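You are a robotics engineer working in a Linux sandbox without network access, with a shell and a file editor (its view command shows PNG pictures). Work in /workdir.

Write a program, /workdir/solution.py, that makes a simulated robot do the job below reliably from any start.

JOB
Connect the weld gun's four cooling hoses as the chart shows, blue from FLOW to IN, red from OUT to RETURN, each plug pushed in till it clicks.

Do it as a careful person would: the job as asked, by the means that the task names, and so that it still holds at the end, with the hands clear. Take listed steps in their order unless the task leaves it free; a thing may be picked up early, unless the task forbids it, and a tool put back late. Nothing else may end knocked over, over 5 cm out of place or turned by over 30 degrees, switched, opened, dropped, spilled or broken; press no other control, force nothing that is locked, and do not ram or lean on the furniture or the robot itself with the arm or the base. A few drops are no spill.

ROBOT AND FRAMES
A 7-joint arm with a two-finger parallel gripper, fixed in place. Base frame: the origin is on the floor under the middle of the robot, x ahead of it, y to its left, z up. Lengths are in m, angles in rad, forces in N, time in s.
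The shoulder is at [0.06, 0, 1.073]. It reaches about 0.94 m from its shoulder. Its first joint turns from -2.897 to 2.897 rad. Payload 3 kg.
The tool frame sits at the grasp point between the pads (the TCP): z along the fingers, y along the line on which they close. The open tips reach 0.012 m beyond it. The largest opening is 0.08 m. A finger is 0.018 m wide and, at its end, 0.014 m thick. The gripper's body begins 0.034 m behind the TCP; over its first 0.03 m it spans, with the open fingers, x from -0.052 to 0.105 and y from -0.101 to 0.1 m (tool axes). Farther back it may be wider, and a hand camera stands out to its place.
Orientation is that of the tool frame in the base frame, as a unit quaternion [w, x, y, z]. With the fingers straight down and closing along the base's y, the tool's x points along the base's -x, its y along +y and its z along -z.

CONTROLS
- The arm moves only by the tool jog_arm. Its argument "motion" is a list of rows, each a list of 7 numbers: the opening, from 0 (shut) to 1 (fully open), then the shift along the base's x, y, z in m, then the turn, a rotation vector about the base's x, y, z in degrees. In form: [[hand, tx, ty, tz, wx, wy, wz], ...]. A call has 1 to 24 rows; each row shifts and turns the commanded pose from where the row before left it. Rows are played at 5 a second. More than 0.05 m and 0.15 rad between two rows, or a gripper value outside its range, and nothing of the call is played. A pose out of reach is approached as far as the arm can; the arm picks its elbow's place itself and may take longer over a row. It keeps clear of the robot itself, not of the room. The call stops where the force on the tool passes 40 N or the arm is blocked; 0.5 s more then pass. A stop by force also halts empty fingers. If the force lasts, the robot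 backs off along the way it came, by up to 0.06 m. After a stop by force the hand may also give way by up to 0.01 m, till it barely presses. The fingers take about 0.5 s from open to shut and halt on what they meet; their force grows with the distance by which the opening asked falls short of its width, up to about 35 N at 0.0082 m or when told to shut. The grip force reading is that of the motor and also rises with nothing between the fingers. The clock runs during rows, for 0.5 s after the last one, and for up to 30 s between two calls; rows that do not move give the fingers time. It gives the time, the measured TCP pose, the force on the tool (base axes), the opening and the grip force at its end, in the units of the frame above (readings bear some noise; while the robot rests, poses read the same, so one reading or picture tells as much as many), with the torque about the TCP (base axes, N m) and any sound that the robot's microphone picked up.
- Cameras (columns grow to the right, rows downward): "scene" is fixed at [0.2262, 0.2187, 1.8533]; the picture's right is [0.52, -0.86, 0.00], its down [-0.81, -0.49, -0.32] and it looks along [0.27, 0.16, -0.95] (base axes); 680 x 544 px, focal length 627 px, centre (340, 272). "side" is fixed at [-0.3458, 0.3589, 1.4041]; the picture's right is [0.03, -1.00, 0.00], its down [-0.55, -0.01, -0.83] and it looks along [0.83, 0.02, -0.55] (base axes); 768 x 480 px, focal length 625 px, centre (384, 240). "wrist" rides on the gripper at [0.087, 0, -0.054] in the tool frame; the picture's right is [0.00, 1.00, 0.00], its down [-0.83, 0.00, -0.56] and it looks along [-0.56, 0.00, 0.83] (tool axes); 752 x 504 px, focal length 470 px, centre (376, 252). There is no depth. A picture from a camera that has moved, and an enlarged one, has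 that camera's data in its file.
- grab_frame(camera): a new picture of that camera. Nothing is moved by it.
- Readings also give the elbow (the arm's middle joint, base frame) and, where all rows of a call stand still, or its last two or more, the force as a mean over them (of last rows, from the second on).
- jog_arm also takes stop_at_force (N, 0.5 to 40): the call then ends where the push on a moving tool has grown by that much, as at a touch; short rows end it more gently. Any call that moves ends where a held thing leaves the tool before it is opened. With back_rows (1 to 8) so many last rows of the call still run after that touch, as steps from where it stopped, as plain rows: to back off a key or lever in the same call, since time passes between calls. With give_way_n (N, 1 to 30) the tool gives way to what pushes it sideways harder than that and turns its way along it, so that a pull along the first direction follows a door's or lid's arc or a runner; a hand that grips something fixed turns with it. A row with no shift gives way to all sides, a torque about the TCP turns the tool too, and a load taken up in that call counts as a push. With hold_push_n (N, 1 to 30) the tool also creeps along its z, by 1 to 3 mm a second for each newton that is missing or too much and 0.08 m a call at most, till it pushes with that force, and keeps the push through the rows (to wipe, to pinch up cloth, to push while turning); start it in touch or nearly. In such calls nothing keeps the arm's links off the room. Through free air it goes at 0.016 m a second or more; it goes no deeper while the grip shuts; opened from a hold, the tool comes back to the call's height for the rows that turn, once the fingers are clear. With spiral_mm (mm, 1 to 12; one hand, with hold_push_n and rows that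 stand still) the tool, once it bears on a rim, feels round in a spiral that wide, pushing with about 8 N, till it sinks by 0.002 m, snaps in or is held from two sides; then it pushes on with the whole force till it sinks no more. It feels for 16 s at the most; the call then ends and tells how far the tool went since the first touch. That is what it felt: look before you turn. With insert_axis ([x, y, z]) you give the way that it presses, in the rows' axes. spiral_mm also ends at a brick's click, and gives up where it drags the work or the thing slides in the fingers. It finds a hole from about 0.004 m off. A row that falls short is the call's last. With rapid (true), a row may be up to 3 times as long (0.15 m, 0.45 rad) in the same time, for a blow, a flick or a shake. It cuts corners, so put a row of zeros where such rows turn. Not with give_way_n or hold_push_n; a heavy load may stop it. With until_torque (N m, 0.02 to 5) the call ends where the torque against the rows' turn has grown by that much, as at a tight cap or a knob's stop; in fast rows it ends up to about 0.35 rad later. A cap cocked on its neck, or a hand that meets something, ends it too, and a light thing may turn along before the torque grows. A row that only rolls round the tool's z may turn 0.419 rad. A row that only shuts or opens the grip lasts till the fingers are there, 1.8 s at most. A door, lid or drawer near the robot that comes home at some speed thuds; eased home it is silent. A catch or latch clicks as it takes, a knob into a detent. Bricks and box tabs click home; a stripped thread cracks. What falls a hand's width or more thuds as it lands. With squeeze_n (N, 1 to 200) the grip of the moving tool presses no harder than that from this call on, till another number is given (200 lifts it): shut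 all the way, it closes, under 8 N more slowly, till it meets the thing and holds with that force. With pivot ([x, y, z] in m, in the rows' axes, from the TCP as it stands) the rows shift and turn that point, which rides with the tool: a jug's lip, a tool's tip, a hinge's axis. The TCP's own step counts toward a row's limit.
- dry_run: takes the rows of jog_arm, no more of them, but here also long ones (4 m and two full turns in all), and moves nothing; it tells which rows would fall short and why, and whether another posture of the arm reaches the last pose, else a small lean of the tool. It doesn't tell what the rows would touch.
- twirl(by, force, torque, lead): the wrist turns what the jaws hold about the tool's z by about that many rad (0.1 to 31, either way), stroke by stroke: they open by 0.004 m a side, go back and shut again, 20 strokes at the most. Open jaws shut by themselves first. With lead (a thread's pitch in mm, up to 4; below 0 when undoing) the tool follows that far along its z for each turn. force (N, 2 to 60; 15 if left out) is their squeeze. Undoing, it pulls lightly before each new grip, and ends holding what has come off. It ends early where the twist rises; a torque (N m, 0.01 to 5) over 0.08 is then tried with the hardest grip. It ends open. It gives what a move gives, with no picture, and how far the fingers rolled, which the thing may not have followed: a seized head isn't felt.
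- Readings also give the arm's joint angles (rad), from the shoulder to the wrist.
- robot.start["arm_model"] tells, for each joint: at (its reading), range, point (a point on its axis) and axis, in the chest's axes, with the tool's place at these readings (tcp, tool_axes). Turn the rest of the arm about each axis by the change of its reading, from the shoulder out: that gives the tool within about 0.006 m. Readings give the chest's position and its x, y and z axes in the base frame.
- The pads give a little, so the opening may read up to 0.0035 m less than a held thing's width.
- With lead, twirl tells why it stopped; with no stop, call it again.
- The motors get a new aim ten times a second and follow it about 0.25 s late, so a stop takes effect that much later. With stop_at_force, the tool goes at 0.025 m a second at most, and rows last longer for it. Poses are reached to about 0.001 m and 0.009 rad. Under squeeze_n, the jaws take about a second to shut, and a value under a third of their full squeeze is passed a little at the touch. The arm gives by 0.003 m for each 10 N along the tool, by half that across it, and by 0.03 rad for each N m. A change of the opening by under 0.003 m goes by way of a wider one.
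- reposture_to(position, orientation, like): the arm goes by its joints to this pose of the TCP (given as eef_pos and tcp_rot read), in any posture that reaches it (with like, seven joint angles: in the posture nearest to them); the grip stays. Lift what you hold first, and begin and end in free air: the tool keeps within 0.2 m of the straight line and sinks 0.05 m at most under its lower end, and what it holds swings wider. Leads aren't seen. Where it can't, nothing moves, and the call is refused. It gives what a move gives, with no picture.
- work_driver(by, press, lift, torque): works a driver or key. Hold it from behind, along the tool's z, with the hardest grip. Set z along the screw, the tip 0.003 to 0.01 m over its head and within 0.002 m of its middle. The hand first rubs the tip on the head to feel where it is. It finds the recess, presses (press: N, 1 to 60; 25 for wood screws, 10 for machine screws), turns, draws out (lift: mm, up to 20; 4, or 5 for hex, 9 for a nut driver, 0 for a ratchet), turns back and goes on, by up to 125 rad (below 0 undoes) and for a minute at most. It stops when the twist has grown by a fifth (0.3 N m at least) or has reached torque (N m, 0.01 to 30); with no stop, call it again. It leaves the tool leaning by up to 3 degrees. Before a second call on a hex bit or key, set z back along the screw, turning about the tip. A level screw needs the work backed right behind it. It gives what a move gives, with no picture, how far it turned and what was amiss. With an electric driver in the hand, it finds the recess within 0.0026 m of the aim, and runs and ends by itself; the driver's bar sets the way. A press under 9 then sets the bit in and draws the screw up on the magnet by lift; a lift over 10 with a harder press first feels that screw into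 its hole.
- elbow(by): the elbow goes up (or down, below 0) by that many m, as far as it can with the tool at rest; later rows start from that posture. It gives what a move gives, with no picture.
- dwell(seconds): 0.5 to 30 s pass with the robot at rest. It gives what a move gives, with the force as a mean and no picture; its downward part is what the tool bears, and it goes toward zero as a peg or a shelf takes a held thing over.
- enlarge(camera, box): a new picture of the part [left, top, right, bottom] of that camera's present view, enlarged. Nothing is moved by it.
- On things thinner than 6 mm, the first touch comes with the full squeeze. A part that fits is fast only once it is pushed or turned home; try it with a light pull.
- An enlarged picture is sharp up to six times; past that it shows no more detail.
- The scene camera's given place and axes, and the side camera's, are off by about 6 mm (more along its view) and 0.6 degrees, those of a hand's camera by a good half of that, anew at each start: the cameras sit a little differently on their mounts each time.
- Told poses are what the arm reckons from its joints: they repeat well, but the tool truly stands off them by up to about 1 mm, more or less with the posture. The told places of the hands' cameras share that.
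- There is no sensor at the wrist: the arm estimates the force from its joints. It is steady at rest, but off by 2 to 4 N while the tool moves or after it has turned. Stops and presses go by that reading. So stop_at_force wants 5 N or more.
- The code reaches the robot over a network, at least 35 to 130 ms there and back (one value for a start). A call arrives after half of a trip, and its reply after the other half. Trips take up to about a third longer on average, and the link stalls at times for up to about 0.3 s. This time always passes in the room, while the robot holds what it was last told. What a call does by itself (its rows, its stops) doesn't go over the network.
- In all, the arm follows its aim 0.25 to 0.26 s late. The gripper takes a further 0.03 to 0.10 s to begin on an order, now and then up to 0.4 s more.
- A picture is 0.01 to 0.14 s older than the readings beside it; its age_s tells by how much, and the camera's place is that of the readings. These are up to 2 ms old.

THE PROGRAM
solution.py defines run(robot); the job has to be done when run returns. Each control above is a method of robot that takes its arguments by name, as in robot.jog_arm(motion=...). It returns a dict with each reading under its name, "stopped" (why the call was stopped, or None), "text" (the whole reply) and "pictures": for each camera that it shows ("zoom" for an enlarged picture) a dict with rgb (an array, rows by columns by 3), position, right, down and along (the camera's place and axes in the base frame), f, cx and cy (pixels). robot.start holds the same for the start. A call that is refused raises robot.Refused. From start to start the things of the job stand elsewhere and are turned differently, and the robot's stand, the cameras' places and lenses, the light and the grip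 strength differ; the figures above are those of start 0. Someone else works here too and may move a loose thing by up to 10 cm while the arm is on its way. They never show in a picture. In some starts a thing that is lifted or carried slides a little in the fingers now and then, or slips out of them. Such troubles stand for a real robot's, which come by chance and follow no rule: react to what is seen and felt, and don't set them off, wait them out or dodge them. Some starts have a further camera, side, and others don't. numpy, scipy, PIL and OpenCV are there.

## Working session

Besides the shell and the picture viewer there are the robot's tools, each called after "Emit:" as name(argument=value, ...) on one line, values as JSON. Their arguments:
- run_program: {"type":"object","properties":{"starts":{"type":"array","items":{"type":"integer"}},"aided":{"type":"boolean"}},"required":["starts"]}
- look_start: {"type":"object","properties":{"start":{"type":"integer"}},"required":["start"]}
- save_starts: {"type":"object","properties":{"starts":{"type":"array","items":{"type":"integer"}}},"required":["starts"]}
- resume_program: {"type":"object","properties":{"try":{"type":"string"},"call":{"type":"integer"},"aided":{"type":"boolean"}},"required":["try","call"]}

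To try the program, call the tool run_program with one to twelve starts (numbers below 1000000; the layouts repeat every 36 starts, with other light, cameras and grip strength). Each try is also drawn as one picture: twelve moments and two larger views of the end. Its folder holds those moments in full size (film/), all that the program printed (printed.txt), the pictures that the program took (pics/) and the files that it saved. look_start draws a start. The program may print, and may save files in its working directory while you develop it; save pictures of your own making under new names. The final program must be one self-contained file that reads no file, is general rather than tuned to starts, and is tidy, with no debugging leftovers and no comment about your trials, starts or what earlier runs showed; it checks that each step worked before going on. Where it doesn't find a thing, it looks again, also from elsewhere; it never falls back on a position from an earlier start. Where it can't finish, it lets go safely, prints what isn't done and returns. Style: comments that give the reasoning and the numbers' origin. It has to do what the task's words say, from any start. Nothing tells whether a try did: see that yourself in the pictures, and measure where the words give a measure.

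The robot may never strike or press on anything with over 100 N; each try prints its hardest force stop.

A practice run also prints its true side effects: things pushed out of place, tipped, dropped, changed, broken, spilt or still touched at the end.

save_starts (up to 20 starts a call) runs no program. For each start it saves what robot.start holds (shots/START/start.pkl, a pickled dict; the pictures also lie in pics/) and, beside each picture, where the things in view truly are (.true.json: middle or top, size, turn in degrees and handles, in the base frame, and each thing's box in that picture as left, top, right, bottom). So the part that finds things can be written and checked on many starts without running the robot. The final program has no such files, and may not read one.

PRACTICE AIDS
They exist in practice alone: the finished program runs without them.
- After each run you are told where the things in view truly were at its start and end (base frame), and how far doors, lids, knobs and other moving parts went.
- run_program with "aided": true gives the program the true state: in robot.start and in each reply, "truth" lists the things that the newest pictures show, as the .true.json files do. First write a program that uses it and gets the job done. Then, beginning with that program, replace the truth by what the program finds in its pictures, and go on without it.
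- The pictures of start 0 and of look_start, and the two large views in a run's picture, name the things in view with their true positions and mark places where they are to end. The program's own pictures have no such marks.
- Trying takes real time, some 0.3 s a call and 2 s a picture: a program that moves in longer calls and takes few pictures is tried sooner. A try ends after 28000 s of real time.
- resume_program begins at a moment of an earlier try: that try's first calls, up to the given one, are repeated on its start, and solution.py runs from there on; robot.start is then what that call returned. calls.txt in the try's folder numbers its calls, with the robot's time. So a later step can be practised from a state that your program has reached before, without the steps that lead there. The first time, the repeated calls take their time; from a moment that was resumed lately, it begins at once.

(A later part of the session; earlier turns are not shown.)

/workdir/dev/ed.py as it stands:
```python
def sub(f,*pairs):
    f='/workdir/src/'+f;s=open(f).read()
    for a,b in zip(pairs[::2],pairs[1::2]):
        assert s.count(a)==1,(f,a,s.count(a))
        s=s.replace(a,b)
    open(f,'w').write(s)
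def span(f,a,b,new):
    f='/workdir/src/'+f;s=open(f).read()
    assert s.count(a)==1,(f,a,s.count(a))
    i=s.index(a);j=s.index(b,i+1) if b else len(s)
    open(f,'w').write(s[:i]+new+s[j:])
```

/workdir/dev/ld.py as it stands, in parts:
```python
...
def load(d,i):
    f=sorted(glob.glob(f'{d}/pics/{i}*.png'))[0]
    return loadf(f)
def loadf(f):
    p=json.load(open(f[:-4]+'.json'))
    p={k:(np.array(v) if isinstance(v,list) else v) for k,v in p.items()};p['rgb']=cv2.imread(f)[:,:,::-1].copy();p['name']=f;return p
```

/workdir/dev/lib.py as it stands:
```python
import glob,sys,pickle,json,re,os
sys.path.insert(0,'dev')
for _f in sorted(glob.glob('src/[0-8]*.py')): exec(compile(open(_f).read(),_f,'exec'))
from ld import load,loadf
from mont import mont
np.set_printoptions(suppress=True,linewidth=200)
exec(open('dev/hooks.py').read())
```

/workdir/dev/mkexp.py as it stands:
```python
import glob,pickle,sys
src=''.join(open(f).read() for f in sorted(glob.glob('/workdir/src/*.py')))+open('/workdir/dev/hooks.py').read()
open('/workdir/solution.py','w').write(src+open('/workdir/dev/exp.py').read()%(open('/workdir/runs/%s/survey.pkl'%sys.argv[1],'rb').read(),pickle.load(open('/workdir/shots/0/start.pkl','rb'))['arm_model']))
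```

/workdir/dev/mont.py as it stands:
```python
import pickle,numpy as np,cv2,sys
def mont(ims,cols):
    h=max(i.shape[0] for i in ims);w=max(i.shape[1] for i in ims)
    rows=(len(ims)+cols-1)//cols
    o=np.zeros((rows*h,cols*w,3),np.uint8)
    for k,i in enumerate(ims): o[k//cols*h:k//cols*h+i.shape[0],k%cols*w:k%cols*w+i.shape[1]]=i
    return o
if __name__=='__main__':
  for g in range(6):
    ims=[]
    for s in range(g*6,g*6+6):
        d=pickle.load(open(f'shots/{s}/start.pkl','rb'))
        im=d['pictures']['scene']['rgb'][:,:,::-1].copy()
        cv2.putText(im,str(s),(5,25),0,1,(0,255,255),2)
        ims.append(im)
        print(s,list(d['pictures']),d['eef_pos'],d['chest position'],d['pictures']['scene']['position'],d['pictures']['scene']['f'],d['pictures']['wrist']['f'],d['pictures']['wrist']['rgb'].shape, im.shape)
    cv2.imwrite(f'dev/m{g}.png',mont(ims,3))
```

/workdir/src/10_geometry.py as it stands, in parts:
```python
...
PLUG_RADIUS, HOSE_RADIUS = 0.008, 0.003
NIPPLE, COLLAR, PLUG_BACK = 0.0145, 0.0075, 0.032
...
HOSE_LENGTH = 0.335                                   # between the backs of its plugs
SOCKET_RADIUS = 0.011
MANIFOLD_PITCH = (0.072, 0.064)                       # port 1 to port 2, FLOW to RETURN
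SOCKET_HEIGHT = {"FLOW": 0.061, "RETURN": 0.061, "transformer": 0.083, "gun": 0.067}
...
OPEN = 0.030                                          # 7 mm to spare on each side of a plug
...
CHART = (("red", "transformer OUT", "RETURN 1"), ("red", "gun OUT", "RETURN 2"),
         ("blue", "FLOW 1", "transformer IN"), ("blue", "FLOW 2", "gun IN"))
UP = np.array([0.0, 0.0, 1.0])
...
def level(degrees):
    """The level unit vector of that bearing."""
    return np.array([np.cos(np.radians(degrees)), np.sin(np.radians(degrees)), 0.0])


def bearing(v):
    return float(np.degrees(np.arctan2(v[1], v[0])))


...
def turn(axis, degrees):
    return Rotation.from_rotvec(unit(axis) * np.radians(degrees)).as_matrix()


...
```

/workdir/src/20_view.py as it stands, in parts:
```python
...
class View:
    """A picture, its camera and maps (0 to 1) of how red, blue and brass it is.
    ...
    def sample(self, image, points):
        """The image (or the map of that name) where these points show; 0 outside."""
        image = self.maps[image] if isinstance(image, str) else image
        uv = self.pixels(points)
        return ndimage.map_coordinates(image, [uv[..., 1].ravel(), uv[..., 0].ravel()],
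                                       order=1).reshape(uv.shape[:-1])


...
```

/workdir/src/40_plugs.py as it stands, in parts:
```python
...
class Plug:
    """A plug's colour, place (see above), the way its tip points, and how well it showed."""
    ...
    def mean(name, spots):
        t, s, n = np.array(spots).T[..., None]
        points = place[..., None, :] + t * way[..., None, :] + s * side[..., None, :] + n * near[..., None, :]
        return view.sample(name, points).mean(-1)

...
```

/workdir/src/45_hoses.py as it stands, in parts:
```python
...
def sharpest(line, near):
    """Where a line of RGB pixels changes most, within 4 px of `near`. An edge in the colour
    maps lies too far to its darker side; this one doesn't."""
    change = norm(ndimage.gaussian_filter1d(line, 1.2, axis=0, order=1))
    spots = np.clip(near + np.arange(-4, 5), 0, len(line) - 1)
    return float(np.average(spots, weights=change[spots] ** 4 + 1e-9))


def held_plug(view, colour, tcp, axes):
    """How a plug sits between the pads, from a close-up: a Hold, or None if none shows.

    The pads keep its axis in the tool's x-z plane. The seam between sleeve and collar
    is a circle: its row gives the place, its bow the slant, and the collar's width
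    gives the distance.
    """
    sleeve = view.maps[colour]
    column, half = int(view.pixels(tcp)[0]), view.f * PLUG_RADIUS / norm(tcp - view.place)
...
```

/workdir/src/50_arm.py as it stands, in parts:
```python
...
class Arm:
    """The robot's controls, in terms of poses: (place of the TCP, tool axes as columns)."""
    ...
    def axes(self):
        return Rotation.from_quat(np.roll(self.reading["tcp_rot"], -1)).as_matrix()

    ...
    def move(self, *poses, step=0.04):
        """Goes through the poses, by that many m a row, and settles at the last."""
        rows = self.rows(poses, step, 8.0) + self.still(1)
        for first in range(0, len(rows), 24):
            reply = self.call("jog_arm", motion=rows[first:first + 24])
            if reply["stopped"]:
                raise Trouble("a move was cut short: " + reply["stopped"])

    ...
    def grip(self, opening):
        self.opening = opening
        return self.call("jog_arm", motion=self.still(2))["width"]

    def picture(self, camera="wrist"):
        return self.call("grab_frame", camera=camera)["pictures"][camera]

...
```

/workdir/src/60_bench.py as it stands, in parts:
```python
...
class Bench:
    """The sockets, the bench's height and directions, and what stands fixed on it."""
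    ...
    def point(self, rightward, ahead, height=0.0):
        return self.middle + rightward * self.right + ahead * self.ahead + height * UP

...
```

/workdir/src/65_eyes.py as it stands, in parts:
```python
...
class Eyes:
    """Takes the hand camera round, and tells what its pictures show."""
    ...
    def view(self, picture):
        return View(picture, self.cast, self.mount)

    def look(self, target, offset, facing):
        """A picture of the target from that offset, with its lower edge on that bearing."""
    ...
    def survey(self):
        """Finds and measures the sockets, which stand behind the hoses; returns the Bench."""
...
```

Emit:
run_program(starts=[14,16,4,5,6,7])

```text
start 14: the program ran to its end; ended at 606 s after 337 calls; force stops 0; side effects: none; picture: runs/016_start14/film.png
truly, at the start (base frame, m): blue hose middle [0.534, 0.392, 0.744]; blue hose plug middle [0.412, 0.526, 0.748], turned -137.0 degrees; blue hose plug middle [0.654, 0.257, 0.748], turned -137.0 degrees; red hose middle [0.396, 0.403, 0.744]; red hose plug middle [0.266, 0.529, 0.748], turned -134.0 degrees; red hose plug middle [0.524, 0.274, 0.748], turned -134.0 degrees; blue hose middle [0.717, 0.177, 0.744]; blue hose plug middle [0.584, 0.304, 0.748], turned -126.0 degrees; blue hose plug middle [0.873, 0.086, 0.748], turned -126.0 degrees; red hose middle [0.749, 0.083, 0.744]; red hose plug middle [0.596, 0.18, 0.748], turned -122.0 degrees; red hose plug middle [0.9, -0.016, 0.748], turned -122.0 degrees
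truly, at the end (base frame, m): blue hose middle [0.716, 0.33, 0.907]; blue hose plug middle [0.776, 0.285, 0.815], turned -131.0 degrees; blue hose plug middle [0.676, 0.342, 0.809], turned 42.0 degrees; red hose middle [0.593, 0.474, 0.911]; red hose plug middle [0.514, 0.504, 0.831], turned 151.0 degrees; red hose plug middle [0.67, 0.438, 0.809], turned 100.0 degrees; blue hose middle [0.59, 0.473, 0.913]; blue hose plug middle [0.556, 0.547, 0.831], turned -127.0 degrees; blue hose plug middle [0.625, 0.393, 0.809], turned 68.0 degrees; red hose middle [0.759, 0.333, 0.9]; red hose plug middle [0.721, 0.387, 0.809], turned -111.0 degrees; red hose plug middle [0.815, 0.245, 0.815], turned 83.0 degrees
draw [ 234 -142    4] [-180.    0. -180.] [ 216 -172   12] [-205.    0. -205.] 0 1.1995233732960395
draw [ 31 -96   4] [-250.    0. -250.] [  29 -186   12] [-235.    0. -235.] 0 1.660786783303569
trying again: the arm fell short of FLOW 2
all four hoses are connected

start 16: the program ran to its end; ended at 635 s after 385 calls; force stops 0; side effects: none; picture: runs/016_start16/film.png
truly, at the start (base frame, m): blue hose middle [0.174, 0.427, 0.744]; blue hose plug middle [0.044, 0.554, 0.748], turned -134.0 degrees; blue hose plug middle [0.302, 0.299, 0.748], turned -134.0 degrees; red hose middle [0.296, 0.454, 0.749]; red hose plug middle [0.149, 0.557, 0.748], turned -127.0 degrees; red hose plug middle [0.437, 0.339, 0.748], turned -127.0 degrees; blue hose middle [0.513, 0.254, 0.744]; blue hose plug middle [0.376, 0.373, 0.748], turned -129.0 degrees; blue hose plug middle [0.655, 0.142, 0.748], turned -129.0 degrees; red hose middle [0.524, 0.16, 0.744]; red hose plug middle [0.361, 0.237, 0.748], turned -115.0 degrees; red hose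 plug middle [0.687, 0.081, 0.748], turned -115.0 degrees
truly, at the end (base frame, m): blue hose middle [0.408, 0.522, 0.88]; blue hose plug middle [0.379, 0.582, 0.831], turned 148.0 degrees; blue hose plug middle [0.448, 0.429, 0.809], turned 88.0 degrees; red hose middle [0.577, 0.363, 0.898]; red hose plug middle [0.638, 0.281, 0.815], turned -56.0 degrees; red hose plug middle [0.544, 0.423, 0.809], turned 11.0 degrees; blue hose middle [0.544, 0.36, 0.907]; blue hose plug middle [0.599, 0.32, 0.815], turned -131.0 degrees; blue hose plug middle [0.499, 0.378, 0.809], turned -52.0 degrees; red hose middle [0.426, 0.517, 0.907]; red hose plug middle [0.337, 0.54, 0.831], turned 152.0 degrees; red hose plug middle [0.494, 0.474, 0.809], turned 148.0 degrees
draw [-288 -146    4] [-34.   0. -34.] [-348 -163   12] [-40.   0. -40.] 0 0.2528900793185806
trying again: the plug sits in the hand so that it can't be seated
draw [304 -88   4] [-40.   0. -40.] [ 303 -164   12] [-42.   0. -42.] 0 0.8827936467463678
draw [221 -94  80] [-36.  56. -36.] [ 201 -127   57] [-75.  56. -75.] 0 1.0694689782253284
all four hoses are connected

start 4: the program ran to its end; ended at 744 s after 499 calls; force stops 0; side effects: none; picture: runs/016_start4/film.png
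truly, at the start (base frame, m): blue hose middle [0.343, 0.449, 0.744]; blue hose plug middle [0.226, 0.587, 0.748], turned -139.0 degrees; blue hose plug middle [0.459, 0.31, 0.748], turned -139.0 degrees; red hose middle [0.305, 0.595, 0.744]; red hose plug middle [0.18, 0.725, 0.748], turned -135.0 degrees; red hose plug middle [0.43, 0.463, 0.748], turned -135.0 degrees; blue hose middle [0.741, 0.271, 0.744]; blue hose plug middle [0.601, 0.384, 0.748], turned -135.0 degrees; blue hose plug middle [0.854, 0.126, 0.748], turned -135.0 degrees; red hose middle [0.632, 0.308, 0.744]; red hose plug middle [0.495, 0.426, 0.748], turned -130.0 degrees; red hose plug middle [0.768, 0.188, 0.748], turned -130.0 degrees
truly, at the end (base frame, m): blue hose middle [0.526, 0.62, 0.911]; blue hose plug middle [0.486, 0.689, 0.831], turned -161.0 degrees; blue hose plug middle [0.554, 0.535, 0.812], turned 103.0 degrees; red hose middle [0.533, 0.607, 0.909]; red hose plug middle [0.444, 0.646, 0.831], turned 158.0 degrees; red hose plug middle [0.6, 0.58, 0.809], turned -168.0 degrees; blue hose middle [0.668, 0.463, 0.909]; blue hose plug middle [0.704, 0.426, 0.815], turned 148.0 degrees; blue hose plug middle [0.605, 0.484, 0.809], turned 41.0 degrees; red hose middle [0.693, 0.477, 0.899]; red hose plug middle [0.65, 0.529, 0.809], turned -142.0 degrees; red hose plug middle [0.745, 0.387, 0.815], turned 111.0 degrees
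trying again: the plug sits in the hand so that it can't be seated
draw [-251 -143   33] [-163.   41. -163.] [-201 -170   39] [-185.   41. -185.] 0 1.1371521488666985
trying again: the plug sits in the hand so that it can't be seated
trying again: the plug sits in the hand so that it can't be seated
trying again: the plug sits in the hand so that it can't be seated
trying again: the plug sits in the hand so that it can't be seated
draw [ -11 -214  134] [-107.   33. -107.] [-155 -132  108] [-185.   33. -185.] 0 1.9743614511922796
all four hoses are connected

start 5: the program ran to its end; ended at 416 s after 263 calls; force stops 0; side effects: none; picture: runs/016_start5/film.png
truly, at the start (base frame, m): blue hose middle [0.168, 0.386, 0.744]; blue hose plug middle [0.042, 0.516, 0.748], turned -135.0 degrees; blue hose plug middle [0.293, 0.255, 0.748], turned -135.0 degrees; red hose middle [0.212, 0.464, 0.744]; red hose plug middle [0.104, 0.61, 0.748], turned -143.0 degrees; red hose plug middle [0.318, 0.318, 0.748], turned -143.0 degrees; blue hose middle [0.573, 0.141, 0.744]; blue hose plug middle [0.464, 0.286, 0.748], turned -142.0 degrees; blue hose plug middle [0.68, -0.005, 0.748], turned -143.0 degrees; red hose middle [0.539, 0.111, 0.744]; red hose plug middle [0.427, 0.252, 0.748], turned -141.0 degrees; red hose plug middle [0.651, -0.032, 0.748], turned -141.0 degrees
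truly, at the end (base frame, m): blue hose middle [0.541, 0.367, 0.907]; blue hose plug middle [0.599, 0.32, 0.815], turned -153.0 degrees; blue hose plug middle [0.499, 0.378, 0.809], turned 30.0 degrees; red hose middle [0.582, 0.362, 0.901]; red hose plug middle [0.544, 0.423, 0.809], turned -177.0 degrees; red hose plug middle [0.638, 0.281, 0.815], turned 113.0 degrees; blue hose middle [0.41, 0.514, 0.91]; blue hose plug middle [0.38, 0.582, 0.831], turned 168.0 degrees; blue hose plug middle [0.448, 0.428, 0.809], turned 83.0 degrees; red hose middle [0.42, 0.507, 0.91]; red hose plug middle [0.337, 0.54, 0.831], turned 139.0 degrees; red hose plug middle [0.494, 0.474, 0.809], turned 115.0 degrees; hose chart middle [0.603, 0.601, 0.873], turned -49.0 degrees
all four hoses are connected

start 6: the program ran to its end; ended at 479 s after 319 calls; force stops 0; side effects: none; picture: runs/016_start6/film.png
truly, at the start (base frame, m): blue hose middle [0.144, 0.554, 0.744]; blue hose plug middle [0.007, 0.672, 0.748], turned -130.0 degrees; blue hose plug middle [0.281, 0.435, 0.748], turned -130.0 degrees; red hose middle [0.261, 0.551, 0.744]; red hose plug middle [0.153, 0.696, 0.748], turned -143.0 degrees; red hose plug middle [0.367, 0.404, 0.748], turned -143.0 degrees; blue hose middle [0.618, 0.211, 0.744]; blue hose plug middle [0.499, 0.348, 0.748], turned -138.0 degrees; blue hose plug middle [0.736, 0.073, 0.748], turned -138.0 degrees; red hose middle [0.511, 0.172, 0.744]; red hose plug middle [0.408, 0.321, 0.748], turned -145.0 degrees; red hose plug middle [0.612, 0.022, 0.748], turned -145.0 degrees
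truly, at the end (base frame, m): blue hose middle [0.54, 0.438, 0.907]; blue hose plug middle [0.599, 0.391, 0.815], turned -150.0 degrees; blue hose plug middle [0.499, 0.448, 0.809], turned 35.0 degrees; red hose middle [0.585, 0.427, 0.902]; red hose plug middle [0.544, 0.493, 0.809], turned 168.0 degrees; red hose plug middle [0.639, 0.351, 0.815], turned 143.0 degrees; blue hose middle [0.41, 0.583, 0.91]; blue hose plug middle [0.38, 0.653, 0.831], turned 173.0 degrees; blue hose plug middle [0.448, 0.499, 0.809], turned 108.0 degrees; red hose middle [0.419, 0.586, 0.91]; red hose plug middle [0.337, 0.61, 0.831], turned 171.0 degrees; red hose plug middle [0.494, 0.545, 0.809], turned 100.0 degrees
trying again: the fingers shut to 4.8 mm, not on one plug or hose
draw [ -66 -149    4] [-38.   0. -38.] [  -7 -185   12] [-31.   0. -31.] 0 0.7271522021492948
all four hoses are connected

start 7: the program ran to its end; ended at 443 s after 266 calls; force stops 0; side effects: none; picture: runs/016_start7/film.png
truly, at the start (base frame, m): blue hose middle [0.277, 0.58, 0.744]; blue hose plug middle [0.191, 0.736, 0.748], turned -145.0 degrees; blue hose plug middle [0.36, 0.421, 0.748], turned -149.0 degrees; red hose middle [0.275, 0.553, 0.75]; red hose plug middle [0.135, 0.668, 0.748], turned 53.0 degrees; red hose plug middle [0.415, 0.437, 0.748], turned -131.0 degrees; blue hose middle [0.681, 0.248, 0.744]; blue hose plug middle [0.534, 0.354, 0.748], turned -125.0 degrees; blue hose plug middle [0.827, 0.141, 0.748], turned -125.0 degrees; red hose middle [0.631, 0.215, 0.744]; red hose plug middle [0.491, 0.33, 0.748], turned -129.0 degrees; red hose plug middle [0.769, 0.098, 0.748], turned -129.0 degrees
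truly, at the end (base frame, m): blue hose middle [0.482, 0.585, 0.911]; blue hose plug middle [0.45, 0.653, 0.831], turned -169.0 degrees; blue hose plug middle [0.519, 0.499, 0.809], turned 63.0 degrees; red hose middle [0.498, 0.568, 0.907]; red hose plug middle [0.408, 0.61, 0.831], turned -16.0 degrees; red hose plug middle [0.564, 0.545, 0.809], turned -145.0 degrees; blue hose middle [0.613, 0.435, 0.907]; blue hose plug middle [0.669, 0.391, 0.815], turned -176.0 degrees; blue hose plug middle [0.57, 0.448, 0.809], turned 41.0 degrees; red hose middle [0.653, 0.433, 0.901]; red hose plug middle [0.615, 0.493, 0.809], turned -153.0 degrees; red hose plug middle [0.709, 0.351, 0.815], turned 119.0 degrees
draw [382 -73   4] [-221.    0. -221.] [ 357 -164   12] [-227.    0. -227.] 0 0.3731581888316207
all four hoses are connected
```

```bash
cd /workdir && cat > dev/seg.py <<'E'
# seg.py rundir [regex] : prints the steps that hold the regex
import sys,re
t=open(sys.argv[1]+'/log.txt').read().split('\n== ')
pat=sys.argv[2] if len(sys.argv)>2 else 'trying|draw |pop|thud|giving'
for s in t:
    if re.search(pat,s):
        L=[l for l in s.split('\n') if not re.search(r'(OUT|IN|[12]) end \[',l)];o=[];n=0
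        for l in L:
            if re.match(r' +(dry|route)',l):
                n+=1
                if n>4: continue
                l=re.sub(r'would fall short: row [\d, ]+','',l)[:85]
            else:
                if n>4: o.append('   ... %d'%n)
                n=0
            o.append(l.replace("out of reach, approached as far as the arm can","OOR")[:170])
        print('== '+'\n'.join(o))
E
python3 dev/seg.py runs/016_start4 | head -150
```

```text
== ('blue', 'transformer IN', 'FLOW 1') 226.6
  look 6 call 155
     4 blue FLOW 1 mate 5
     5 blue [-275 -170   11] head -135 dip 38 sc 0.92 mate 4
   picks [(5, 46.0, 0, 0.0), (5, 46.0, -15, 0.03), (5, 46.0, 15, 0.03), (5, 46.0, 30, 0.11)]
   route side -150 heading 159 dip 55 cost 2.78 stretch 0.697 of 8
   refit [-0.4 -0.2 -0.9] 0.7 1.0
   hold 164 slant 39.4 back 19.4 shallow 7.6 y 0.9 res 0.33 0.0149 [1.  0.7 0.1 1.8 0.1 0.8 1.1]
trying again: the plug sits in the hand so that it can't be seated
== ('blue', 'transformer IN', 'FLOW 1') 259.2
  look 7 call 177
     4 blue FLOW 1 mate 5
     5 blue [-274 -168   11] head -135 dip 38 sc 0.92 mate 4
     6 blue [  94 -105    9] head 178 dip -3 sc 0.89 end [ 440 -104    4]
   picks [(5, 46.0, 0, 1.5), (5, 46.0, -15, 1.53), (5, 46.0, 15, 1.53), (5, 46.0, 30, 1.61)]
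   route side -150 heading 159 dip 55 cost 2.82 stretch 0.697 of 8
   refit [-0.1  0.1 -0.9] 0.7 1.0
   hold 186 slant 36.9 back 21.4 shallow 8.5 y 0.4 res 0.46 0.0149 [1.  0.7 0.1 1.7 0.1 0.8 1.1]
trying again: the plug sits in the hand so that it can't be seated
== ('blue', 'transformer IN', 'FLOW 1') 290.6
  look 8 call 199
     4 blue FLOW 1 mate 5
     5 blue [-274 -167   11] head -134 dip 38 sc 0.92 mate 4
     6 blue [  94 -104    9] head 178 dip -3 sc 0.90 end [ 438 -102    2]
   picks [(5, 46.0, 0, 3.0), (5, 46.0, -15, 3.03), (5, 46.0, 15, 3.03), (5, 46.0, 30, 3.11)]
   route side -150 heading 159 dip 55 cost 2.79 stretch 0.697 of 8
   refit [-0.3 -0.4 -0.4] 0.9 1.0
   hold 208 slant 36.8 back 20.5 shallow 7.8 y 0.3 res 0.41 0.0145 [1.  0.7 0.1 1.7 0.  0.8 1.1]
trying again: the plug sits in the hand so that it can't be seated
== ('blue', 'transformer IN', 'FLOW 1') 322.2
  look 9 call 221
     4 blue FLOW 1 mate 5
     5 blue [-273 -166   11] head -133 dip 38 sc 0.92 mate 4
     6 blue [  94 -105   10] head 178 dip -3 sc 0.90 end [ 441 -102    1]
   picks [(5, 46.0, 0, 4.5), (5, 46.0, -15, 4.53), (5, 46.0, 15, 4.53), (5, 46.0, 30, 4.61)]
  look 10 call 229
     4 blue FLOW 1 mate 5
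     5 blue [-273 -166   11] head -133 dip 38 sc 0.94 mate 4
     6 blue [  94 -104   10] head 177 dip -2 sc 0.94 mate 7
     7 blue [ 473 -108    9] head 1 dip 6 sc 0.68 mate 6
   picks [(5, 46.0, 0, 4.5), (5, 46.0, -15, 4.53), (5, 46.0, 15, 4.53), (5, 46.0, 30, 4.61)]
   route side -150 heading 159 dip 55 cost 2.87 stretch 0.697 of 8
   refit [-0.1 -0.1 -0.3] 1.1 1.0
   hold 238 slant 39.2 back 20.2 shallow 7.3 y 0.7 res 0.16 0.0149 [ 0.9  0.7  0.3  1.7 -0.1  0.8  1.1]
trying again: the plug sits in the hand so that it can't be seated
== ('blue', 'transformer IN', 'FLOW 1') 370.1
  look 11 call 251
     4 blue FLOW 1 mate 5
     5 blue [-273 -165   12] head -133 dip 38 sc 0.92 mate 4
     6 blue [  94 -105   10] head 178 dip -3 sc 0.90 end [ 440 -104    3]
   picks []
  look 12 call 259
     4 blue FLOW 1 mate 6
     5 blue [  94 -104   10] head 178 dip -3 sc 0.95 mate 7
     6 blue [-274 -165   11] head -134 dip 38 sc 0.95 mate 4
     7 blue [ 474 -108    8] head -1 dip 3 sc 0.72 mate 5
   picks []
draw [-251 -143   33] [-163.   41. -163.] [-201 -170   39] [-185.   41. -185.] 0 1.1371521488666985
      call 270 force [19.5, -1.3, -21.6]
== ('blue', 'transformer IN', 'FLOW 1') 417.7
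      call 271 420.7 reposture_to  {'heard': 'thud'} [1.2, 1.9, -1.7] [0.3244, 0.3639, 1.0703]
  look 13 call 278
     4 blue FLOW 1 mate 6
     5 blue [  94 -105   10] head 178 dip -3 sc 0.90 end [ 436 -110   14]
     6 blue [  24 -270   14] head -82 dip 58 sc 0.73 mate 4
   picks [(6, 46.0, 0, 0.0), (6, 46.0, -15, 0.03), (6, 46.0, 15, 0.03), (6, 46.0, -30, 0.11)]
   route side -150 heading 159 dip 55 cost 2.78 stretch 0.697 of 8
   refit [-0.1  0.2 -0.6] 0.6 1.0
   hold 287 slant 33.7 back 21.6 shallow 10.0 y 1.1 res 0.30 0.0145 [ 0.8  0.3 -0.   2.5  0.4  0.1 -0.5]
trying again: the plug sits in the hand so that it can't be seated
== ('blue', 'transformer IN', 'FLOW 1') 450.1
  look 14 call 300
     4 blue FLOW 1 mate 6
     5 blue [  94 -104    9] head 178 dip -2 sc 0.80 end [ 441 -101    0]
     6 blue [  24 -270   13] head -84 dip 55 sc 0.79 mate 4
   picks [(6, 46.0, 0, 1.5), (6, 46.0, -15, 1.53), (6, 46.0, 15, 1.53), (6, 46.0, -30, 1.61)]
   route side -150 heading 159 dip 55 cost 2.90 stretch 0.697 of 8
   refit [-0.2  0.2 -0.2] 0.3 1.0
   hold 309 slant 29.1 back 20.5 shallow 11.9 y 1.3 res 0.84 0.0145 [ 0.8  0.3 -0.1  2.5  0.2  0.2 -0.3]
trying again: the plug sits in the hand so that it can't be seated
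== ('blue', 'transformer IN', 'FLOW 1') 479.7
  look 15 call 322
     4 blue FLOW 1 mate 6
     6 blue [  21 -271   14] head -78 dip 56 sc 0.72 mate 4
   picks [(6, 46.0, 0, 3.0), (6, 46.0, -15, 3.03), (6, 46.0, 15, 3.03), (6, 46.0, -30, 3.11)]
   route side -150 heading 159 dip 55 cost 2.77 stretch 0.697 of 8
   refit [-0.4  0.1 -0.7] 0.5 1.0
   hold 331 slant 32.4 back 20.1 shallow 10.4 y 1.3 res 0.64 0.0149 [ 0.8  0.3 -0.1  2.5  0.3  0.2 -0.5]
trying again: the plug sits in the hand so that it can't be seated
== ('blue', 'transformer IN', 'FLOW 1') 508.9
  look 16 call 344
     4 blue FLOW 1 mate 6
     6 blue [  20 -271   13] head -76 dip 57 sc 0.73 mate 4
   picks [(6, 46.0, 0, 4.5), (6, 46.0, -15, 4.53), (6, 46.0, 15, 4.53), (6, 46.0, -30, 4.61)]
  look 17 call 352
     4 blue FLOW 1 mate 6
     5 blue [  94 -104   10] head 178 dip -3 sc 0.95 mate 7
     6 blue [  20 -271   13] head -78 dip 57 sc 0.77 mate 4
     7 blue [ 475 -109    9] head -2 dip 0 sc 0.72 mate 5
   picks [(6, 46.0, 0, 4.5), (6, 46.0, -15, 4.53), (6, 46.0, 15, 4.53), (6, 46.0, -30, 4.61)]
   route side -150 heading 159 dip 55 cost 2.88 stretch 0.697 of 8
   refit [-0.3  0.2 -0.2] 0.3 1.0
   hold 361 slant 36.1 back 21.1 shallow 9.6 y 0.4 res 0.09 0.0149 [ 0.7  0.3  0.   2.5  0.3  0.1 -0.5]
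trying again: the plug sits in the hand so that it can't be seated
== ('blue', 'transformer IN', 'FLOW 1') 549.0
  look 18 call 374
     4 blue FLOW 1 mate 6
     6 blue [  20 -270   13] head -78 dip 57 sc 0.71 mate 4
   picks []
  look 19 call 382
     4 blue FLOW 1 mate 7
     5 blue [  94 -105   10] head 178 dip -3 sc 0.95 mate 6
     6 blue [ 474 -109    8] head -1 dip 2 sc 0.75 mate 5
     7 blue [  20 -270   13] head -79 dip 57 sc 0.74 mate 4
   picks []
      dry 383 (row 6: joint 5, 6 at its end (1 is at the shoulder); short by 0.022 m 
      dry 384 (row 6: joint 5, 6 at its end (1 is at the shoulder); short by 0.021 m 
      dry 385 (row 6: joint 5, 6 at its end (1 is at the shoulder); short by 0.024 m 
      dry 386 (row 5: joint 2, 7 at its end (1 is at the shoulder); short by 0.052 m 
   ... 13
draw [ -11 -214  134] [-107.   33. -107.] [-155 -132  108] [-185.   33. -185.] 0 1.9743614511922796
      call 406 593.3 jog_arm  {'heard': 'thud'} [-0.6, -0.9, -1.3] [0.3812, 0.5492, 1.0712]
```

```bash
cd /workdir && grep -n "SEAT\|pop" runs/016_start4/log.txt | cut -c1-150; grep -A12 "call 406" runs/016_start4/log.txt | grep -v " end \[" | cut -c1-150;  python3 dev/t11.py | tail -5; python3 - <<'E'
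import re,glob
# planned slant vs measured, by dip
for f in sorted(glob.glob('/workdir/runs/016*/log.txt')):
    for s in open(f).read().split('\n== '):
        m=re.findall(r'picks \[\((\d+), ([\d.]+), (-?\d+)',s);h=re.findall(r'hold \d+ slant ([\d.]+) back ([\d.]+) shallow ([-\d.]+)',s)
        if m and h and 'start4' not in f:
            d=re.findall(r'\n     %s \w+ \[.*?\] head (-?\d+) dip (-?\d+)'%m[-1][0],s)[-1]
            if int(d[1])>10: print(s[:28].split("'")[3][:13],m[-1][1:],d[1],h[0],h[-1][0],end=' | ')
    print()
E
```

```text
16:   SEAT transformer OUT [ 2.1 -1.4 -0.4] [0.0024, -0.0012, -0.014] [-1.4, 2.5, 3.4]
31:   SEAT RETURN 1 [-1.   1.9 -0.8] [-0.0015, 0.0019, -0.014] [0.0, 1.9, 3.1]
47:   SEAT gun OUT [ 0.6  0.5 -1. ] [0.0, -0.0003, -0.0063] [2.4, 0.2, 5.5]
63:   SEAT RETURN 2 [ 0.8 -0.2 -0.9] [-0.0003, -0.0001, -0.0092] [-1.8, 0.4, 2.7]
77:   SEAT FLOW 1 [ 0.4 -0.1 -0.9] [-0.0004, -0.0004, -0.0063] [4.1, -0.7, 5.0]
245:   SEAT transformer IN [ 0.9 -0.6 -0.7] [0.001, -0.0004, -0.013] [1.0, 2.8, -0.3]
261:   SEAT FLOW 2 [ 0.4 -0.1 -0.8] [-0.0002, -0.0003, -0.0061] [3.2, -1.5, 3.0]
276:   SEAT gun IN [ 0.5 -0.3 -1.2] [-0.0002, -0.0006, -0.0066] [0.0, 0.4, 3.7]
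      call 406 593.3 jog_arm  {'heard': 'thud'} [-0.6, -0.9, -1.3] [0.3812, 0.5492, 1.0712]
== ('blue', 'transformer IN', 'FLOW 1') 593.3
  look 20 call 414
     4 blue FLOW 1 mate 6
     6 blue [-210 -153   14] head -29 dip 84 sc 0.47 mate 4
   picks [(6, 46.0, 0, 0.85), (6, 46.0, -15, 0.88), (6, 46.0, 15, 0.88), (6, 46.0, -30, 0.96)]
   route side -150 heading 159 dip 55 cost 2.80 stretch 0.697 of 8
   refit [ 0.5 -0.2 -0.1] 1.2 1.0
   hold 423 slant 46.9 back 21.9 shallow 2.9 y 0.8 res 0.53 0.0152 [ 2.1  0.9 -0.9  2.1 -0.4  0.2  1.7]
   route side -150 heading 159 dip 55 cost 2.83 stretch 0.698 of 12
35 [(-170, 5), (-160, 8), (-150, 3), (-140, -2), (-130, -8), (-120, -6), (-110, -3), (-100, -2), (-90, -1), (-80, -2), (-70, -3), (-60, -6), (-50, -8), (-40, -2)]
38 [(-170, 5), (-160, 8), (-150, 3), (-140, -1), (-130, -7), (-120, -4), (-110, -1), (-100, 1), (-90, 1), (-80, 1), (-70, -1), (-60, -4), (-50, -7), (-40, -1)]
42 [(-170, 6), (-160, 8), (-150, 3), (-140, 0), (-130, -4), (-120, -1), (-110, 2), (-100, 4), (-90, 4), (-80, 4), (-70, 2), (-60, -1), (-50, -4), (-40, 0)]
46 [(-170, 8), (-160, 8), (-150, 3), (-140, 2), (-130, -1), (-120, 2), (-110, 5), (-100, 7), (-90, 7), (-80, 7), (-70, 5), (-60, 2), (-50, -1), (-40, 2)]
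50 [(-170, 11), (-160, 8), (-150, 4), (-140, 3), (-130, 2), (-120, 4), (-110, 7), (-100, 9), (-90, 10), (-80, 9), (-70, 7), (-60, 4), (-50, 2), (-40, 3)]
RETURN 1 ('46.0', '0') 48 ('44.1', '21.8', '4.9') 44.1 | RETURN 2 ('46.0', '0') 37 ('36.3', '26.2', '8.3') 36.0 | transformer I ('46.0', '0') 32 ('45.4', '22.4', '6.8') 45.3 | gun IN ('46.0', '-30') 42 ('43.2', '20.8', '3.5') 45.6 | 
RETURN 1 ('46.0', '0') 38 ('37.5', '21.6', '7.0') 37.1 | RETURN 2 ('46.0', '0') 61 ('36.1', '19.5', '9.1') 36.3 | transformer I ('46.0', '0') 41 ('40.2', '20.4', '7.6') 40.5 | gun IN ('46.0', '0') 30 ('39.2', '19.5', '10.3') 39.2 | 

RETURN 1 ('46.0', '0') 62 ('45.0', '21.6', '5.3') 45.1 | RETURN 2 ('46.0', '0') 36 ('38.6', '20.3', '6.9') 39.0 | transformer I ('46.0', '0') 29 ('36.9', '19.0', '11.5') 36.6 | gun IN ('46.0', '-15') 36 ('42.2', '20.9', '5.2') 42.6 | 
RETURN 1 ('46.0', '0') 35 ('41.9', '21.1', '6.1') 42.7 | RETURN 2 ('46.0', '0') 48 ('43.3', '20.9', '5.6') 43.1 | transformer I ('46.0', '0') 33 ('37.6', '19.7', '11.2') 38.2 | gun IN ('46.0', '-30') 40 ('41.4', '20.9', '3.8') 41.6 | 
RETURN 1 ('46.0', '0') 51 ('33.8', '20.5', '11.5') 33.6 | RETURN 2 ('46.0', '0') 50 ('41.8', '21.6', '6.3') 40.6 | transformer I ('46.0', '0') 38 ('37.4', '20.5', '10.1') 37.2 | gun IN ('46.0', '-15') 42 ('42.9', '20.9', '7.2') 42.8 | 
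```

```bash
cd /workdir && sed -n 259,272p runs/016_start4/calls.txt | cut -c1-200; ls runs/016_start4/pics | grep png | awk -F_ '$1>295 && $1<325' | tr '\n' ' '
```

```text
259 392.2 s reposture_to
260 397.4 s dry_run
261 401.2 s jog_arm
262 402.9 s jog_arm
263 405.7 s jog_arm
264 406.8 s jog_arm
265 407.9 s jog_arm
266 410.5 s jog_arm
267 412.4 s jog_arm
268 413.6 s jog_arm
269 415.5 s jog_arm
270 417.7 s jog_arm
271 420.7 s reposture_to
272 422.4 s jog_arm
296_wrist.png 312_wrist.png 314_wrist.png 316_wrist.png 322_wrist.png 
```

```bash
cd /workdir && cat > dev/exp.py <<'E'

def run(robot):
    s,mt,cast=pickle.loads(%r)
    robot.start0={'arm_model':%r}
    b=Bench(s);arm=Arm(robot);arm.opening=0.0;ims=[]
    def snap():
        ims.append(cv2.resize(arm.picture()['rgb'][:,:,::-1],None,fx=.55,fy=.55));print(arm.reading['force'])
    snap();arm.grip(OPEN);snap()
    arm.move((arm.place - 0.06 * arm.axes[:, 2] + 0.02 * UP, arm.axes), step=0.015);snap()
    for k in range(3):
        arm.move((arm.place + 0.06 * UP, arm.axes), step=0.03);snap()
    cv2.imwrite('m.png',np.vstack([np.hstack(ims[:3]),np.hstack(ims[3:])]))
E
python3 dev/mkexp.py 016_start4
```

```text
(no output)
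```

Emit:
resume_program(try="016_start4", call=267)

```text
start 4: the program ran to its end; ended at 421 s after 11 calls; force stops 0; side effects: cool blue hose a is still touched; cool blue hose is still touched; picture: runs/017_start4/film.png
truly, at the start (base frame, m): blue hose middle [0.343, 0.449, 0.744]; blue hose plug middle [0.226, 0.587, 0.748], turned -139.0 degrees; blue hose plug middle [0.459, 0.31, 0.748], turned -139.0 degrees; red hose middle [0.305, 0.595, 0.744]; red hose plug middle [0.18, 0.725, 0.748], turned -135.0 degrees; red hose plug middle [0.43, 0.463, 0.748], turned -135.0 degrees; blue hose middle [0.741, 0.271, 0.744]; blue hose plug middle [0.601, 0.384, 0.748], turned -135.0 degrees; blue hose plug middle [0.854, 0.126, 0.748], turned -135.0 degrees; red hose middle [0.632, 0.308, 0.744]; red hose plug middle [0.495, 0.426, 0.748], turned -130.0 degrees; red hose plug middle [0.768, 0.188, 0.748], turned -130.0 degrees
truly, at the end (base frame, m): blue hose middle [0.429, 0.556, 0.953]; blue hose plug middle [0.277, 0.579, 1.042], turned -132.0 degrees; blue hose plug middle [0.552, 0.535, 0.81], turned 95.0 degrees; red hose middle [0.53, 0.606, 0.91]; red hose plug middle [0.443, 0.646, 0.831], turned 158.0 degrees; red hose plug middle [0.6, 0.58, 0.809], turned -168.0 degrees; blue hose middle [0.741, 0.271, 0.744]; blue hose plug middle [0.601, 0.384, 0.748], turned -135.0 degrees; blue hose plug middle [0.854, 0.126, 0.748], turned -135.0 degrees; red hose middle [0.687, 0.469, 0.901]; red hose plug middle [0.65, 0.529, 0.809], turned -142.0 degrees; red hose plug middle [0.745, 0.387, 0.815], turned 111.0 degrees
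[2.5, 0.7, -1.8]
[2.5, 0.2, -1.7]
[2.1, -0.9, -2.0]
[3.6, 1.0, -1.9]
[4.6, 0.2, -4.3]
      call 10 force [11.7, -0.9, -12.4]
[11.7, -0.9, -12.4]
```

View /workdir/runs/017_start4/m.png

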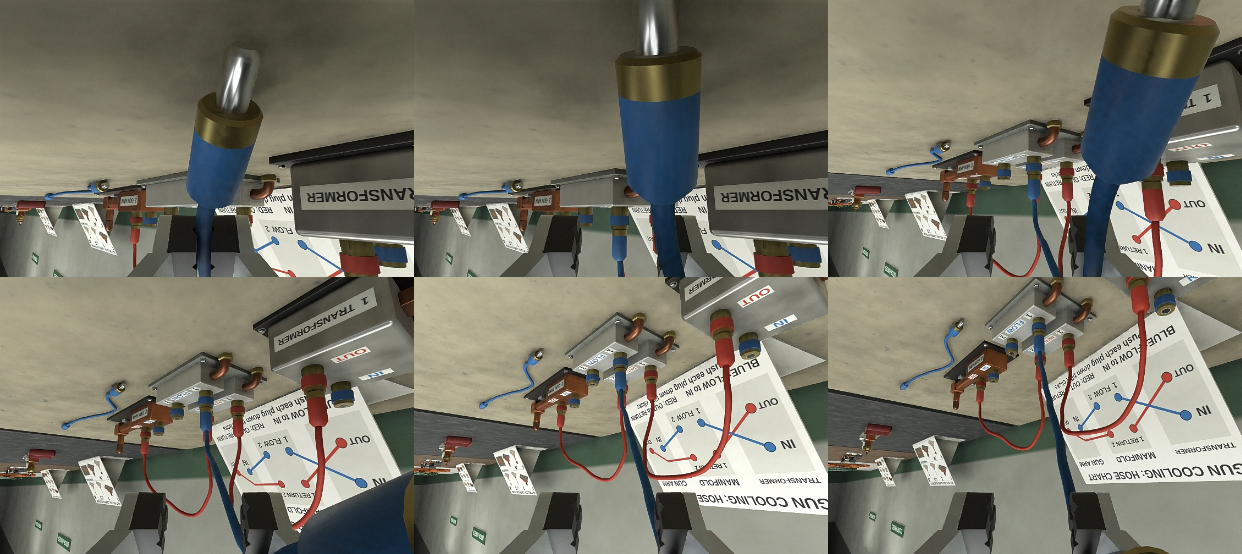

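```bash
cd /workdir && tail -2 runs/016_start4/calls.txt; cat > dev/exp.py <<'E'

def run(robot):
    s,mt,cast=pickle.loads(%r)
    robot.start0={'arm_model':%r}
    b=Bench(s);arm=Arm(robot);eyes=Eyes(arm);eyes.mount,eyes.cast=mt,cast
    for swing in (-20,0,20):
        toward=b.front+swing
        eyes.look(b.point(0,0,.07),.4*turn(level(toward-90),42)@level(toward),toward+180)
E
python3 dev/mkexp.py 016_start4
```

```text
498 742.5 s grab_frame
499 744.0 s reposture_to
```

Emit:
resume_program(try="016_start4", call=499)

```text
start 4: the program ran to its end; ended at 748 s after 6 calls; force stops 0; side effects: none; picture: runs/018_start4/film.png
truly, at the start (base frame, m): blue hose middle [0.343, 0.449, 0.744]; blue hose plug middle [0.226, 0.587, 0.748], turned -139.0 degrees; blue hose plug middle [0.459, 0.31, 0.748], turned -139.0 degrees; red hose middle [0.305, 0.595, 0.744]; red hose plug middle [0.18, 0.725, 0.748], turned -135.0 degrees; red hose plug middle [0.43, 0.463, 0.748], turned -135.0 degrees; blue hose middle [0.741, 0.271, 0.744]; blue hose plug middle [0.601, 0.384, 0.748], turned -135.0 degrees; blue hose plug middle [0.854, 0.126, 0.748], turned -135.0 degrees; red hose middle [0.632, 0.308, 0.744]; red hose plug middle [0.495, 0.426, 0.748], turned -130.0 degrees; red hose plug middle [0.768, 0.188, 0.748], turned -130.0 degrees
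truly, at the end (base frame, m): blue hose middle [0.526, 0.62, 0.911]; blue hose plug middle [0.486, 0.689, 0.831], turned -161.0 degrees; blue hose plug middle [0.554, 0.535, 0.812], turned 103.0 degrees; red hose middle [0.533, 0.607, 0.909]; red hose plug middle [0.444, 0.646, 0.831], turned 158.0 degrees; red hose plug middle [0.6, 0.58, 0.809], turned -168.0 degrees; blue hose middle [0.668, 0.463, 0.909]; blue hose plug middle [0.704, 0.426, 0.815], turned 148.0 degrees; blue hose plug middle [0.605, 0.484, 0.809], turned 41.0 degrees; red hose middle [0.693, 0.477, 0.899]; red hose plug middle [0.65, 0.529, 0.809], turned -142.0 degrees; red hose plug middle [0.745, 0.387, 0.815], turned 111.0 degrees
```

```bash
cd /workdir && cat > /tmp/e.py <<'E'
exec(open('/workdir/dev/ed.py').read())
sub('45_hoses.py','''def held_plug(view''','''def proud_by(view, plug):
    """How far a seated plug stands out of its socket, or None where the view doesn't tell.

    Home, the sleeve begins COLLAR over the socket's top, and the socket's band, of the
    same colour, BAND under it. Their distance apart needs no exact camera.
    """
    toward, cell = level(bearing(view.place - plug.place)), 0.0004
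    heights, edges = np.arange(-0.006, 0.0121, cell), []
    for radius, usual, way in ((PLUG_RADIUS, COLLAR, 1), (SOCKET_RADIUS, -BAND, -1)):
        line = plug.place + radius * toward + np.outer(usual + way * heights, UP)
        strip = line + np.multiply.outer([-0.002, 0, 0.002], np.cross(UP, toward))[:, None]
        coloured = view.sample(plug.colour, strip).mean(0) > 0.5
        first = int(coloured.argmax())
        if first < 4 or not coloured[first:first + 12].all() or view.sample("brass", strip)[:, :first].max() < 0.5:
            return None
        pixels = np.stack([view.sample(view.rgb[..., c].astype(np.float32), strip).mean(0) for c in range(3)], -1)
        edges.append(heights[0] + cell * sharpest(pixels, first))
    return sum(edges)


def held_plug(view''')
sub('10_geometry.py','''SOCKET_RADIUS = 0.011
''','''SOCKET_RADIUS, BAND = 0.011, 0.004                    # its coloured band begins that far down
''')
E
python3 /tmp/e.py; cat > dev/t16.py <<'E'
exec(open('dev/lib.py').read())
s,mt,cast=pickle.load(open('runs/016_start4/survey.pkl','rb'));ims=[]
V=[View(loadf(f),cast,mt) for f in sorted(glob.glob('runs/018_start4/pics/*wrist.png'))[-3:]]
for c,*pair in CHART:
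    for n in pair:
        print(n,[None if g is None else round(float(g)*1000,1) for g in (proud_by(v,Plug(c,s[n],-UP,n)) for v in V)])
for v in V:
    for c,*pair in CHART:
        for n in pair:
            x,y=v.pixels(s[n]).astype(int);ims.append(cv2.resize(v.rgb[y-28:y+28,x-22:x+22,::-1][::-1,::-1],None,fx=3,fy=3,interpolation=cv2.INTER_CUBIC))
cv2.imwrite('dev/v.png',mont(ims,8))
E
python3 dev/t16.py
```

```text
transformer OUT [-1.5, -1.5, -1.0]
RETURN 1 [-0.2, 0.0, -0.9]
gun OUT [-0.6, -0.7, -1.0]
RETURN 2 [-0.6, -1.0, -1.6]
FLOW 1 [0.7, 0.8, 1.0]
transformer IN [-0.9, -0.8, -0.4]
FLOW 2 [-2.0, -1.7, -1.9]
gun IN [-1.9, -2.2, -2.5]
```

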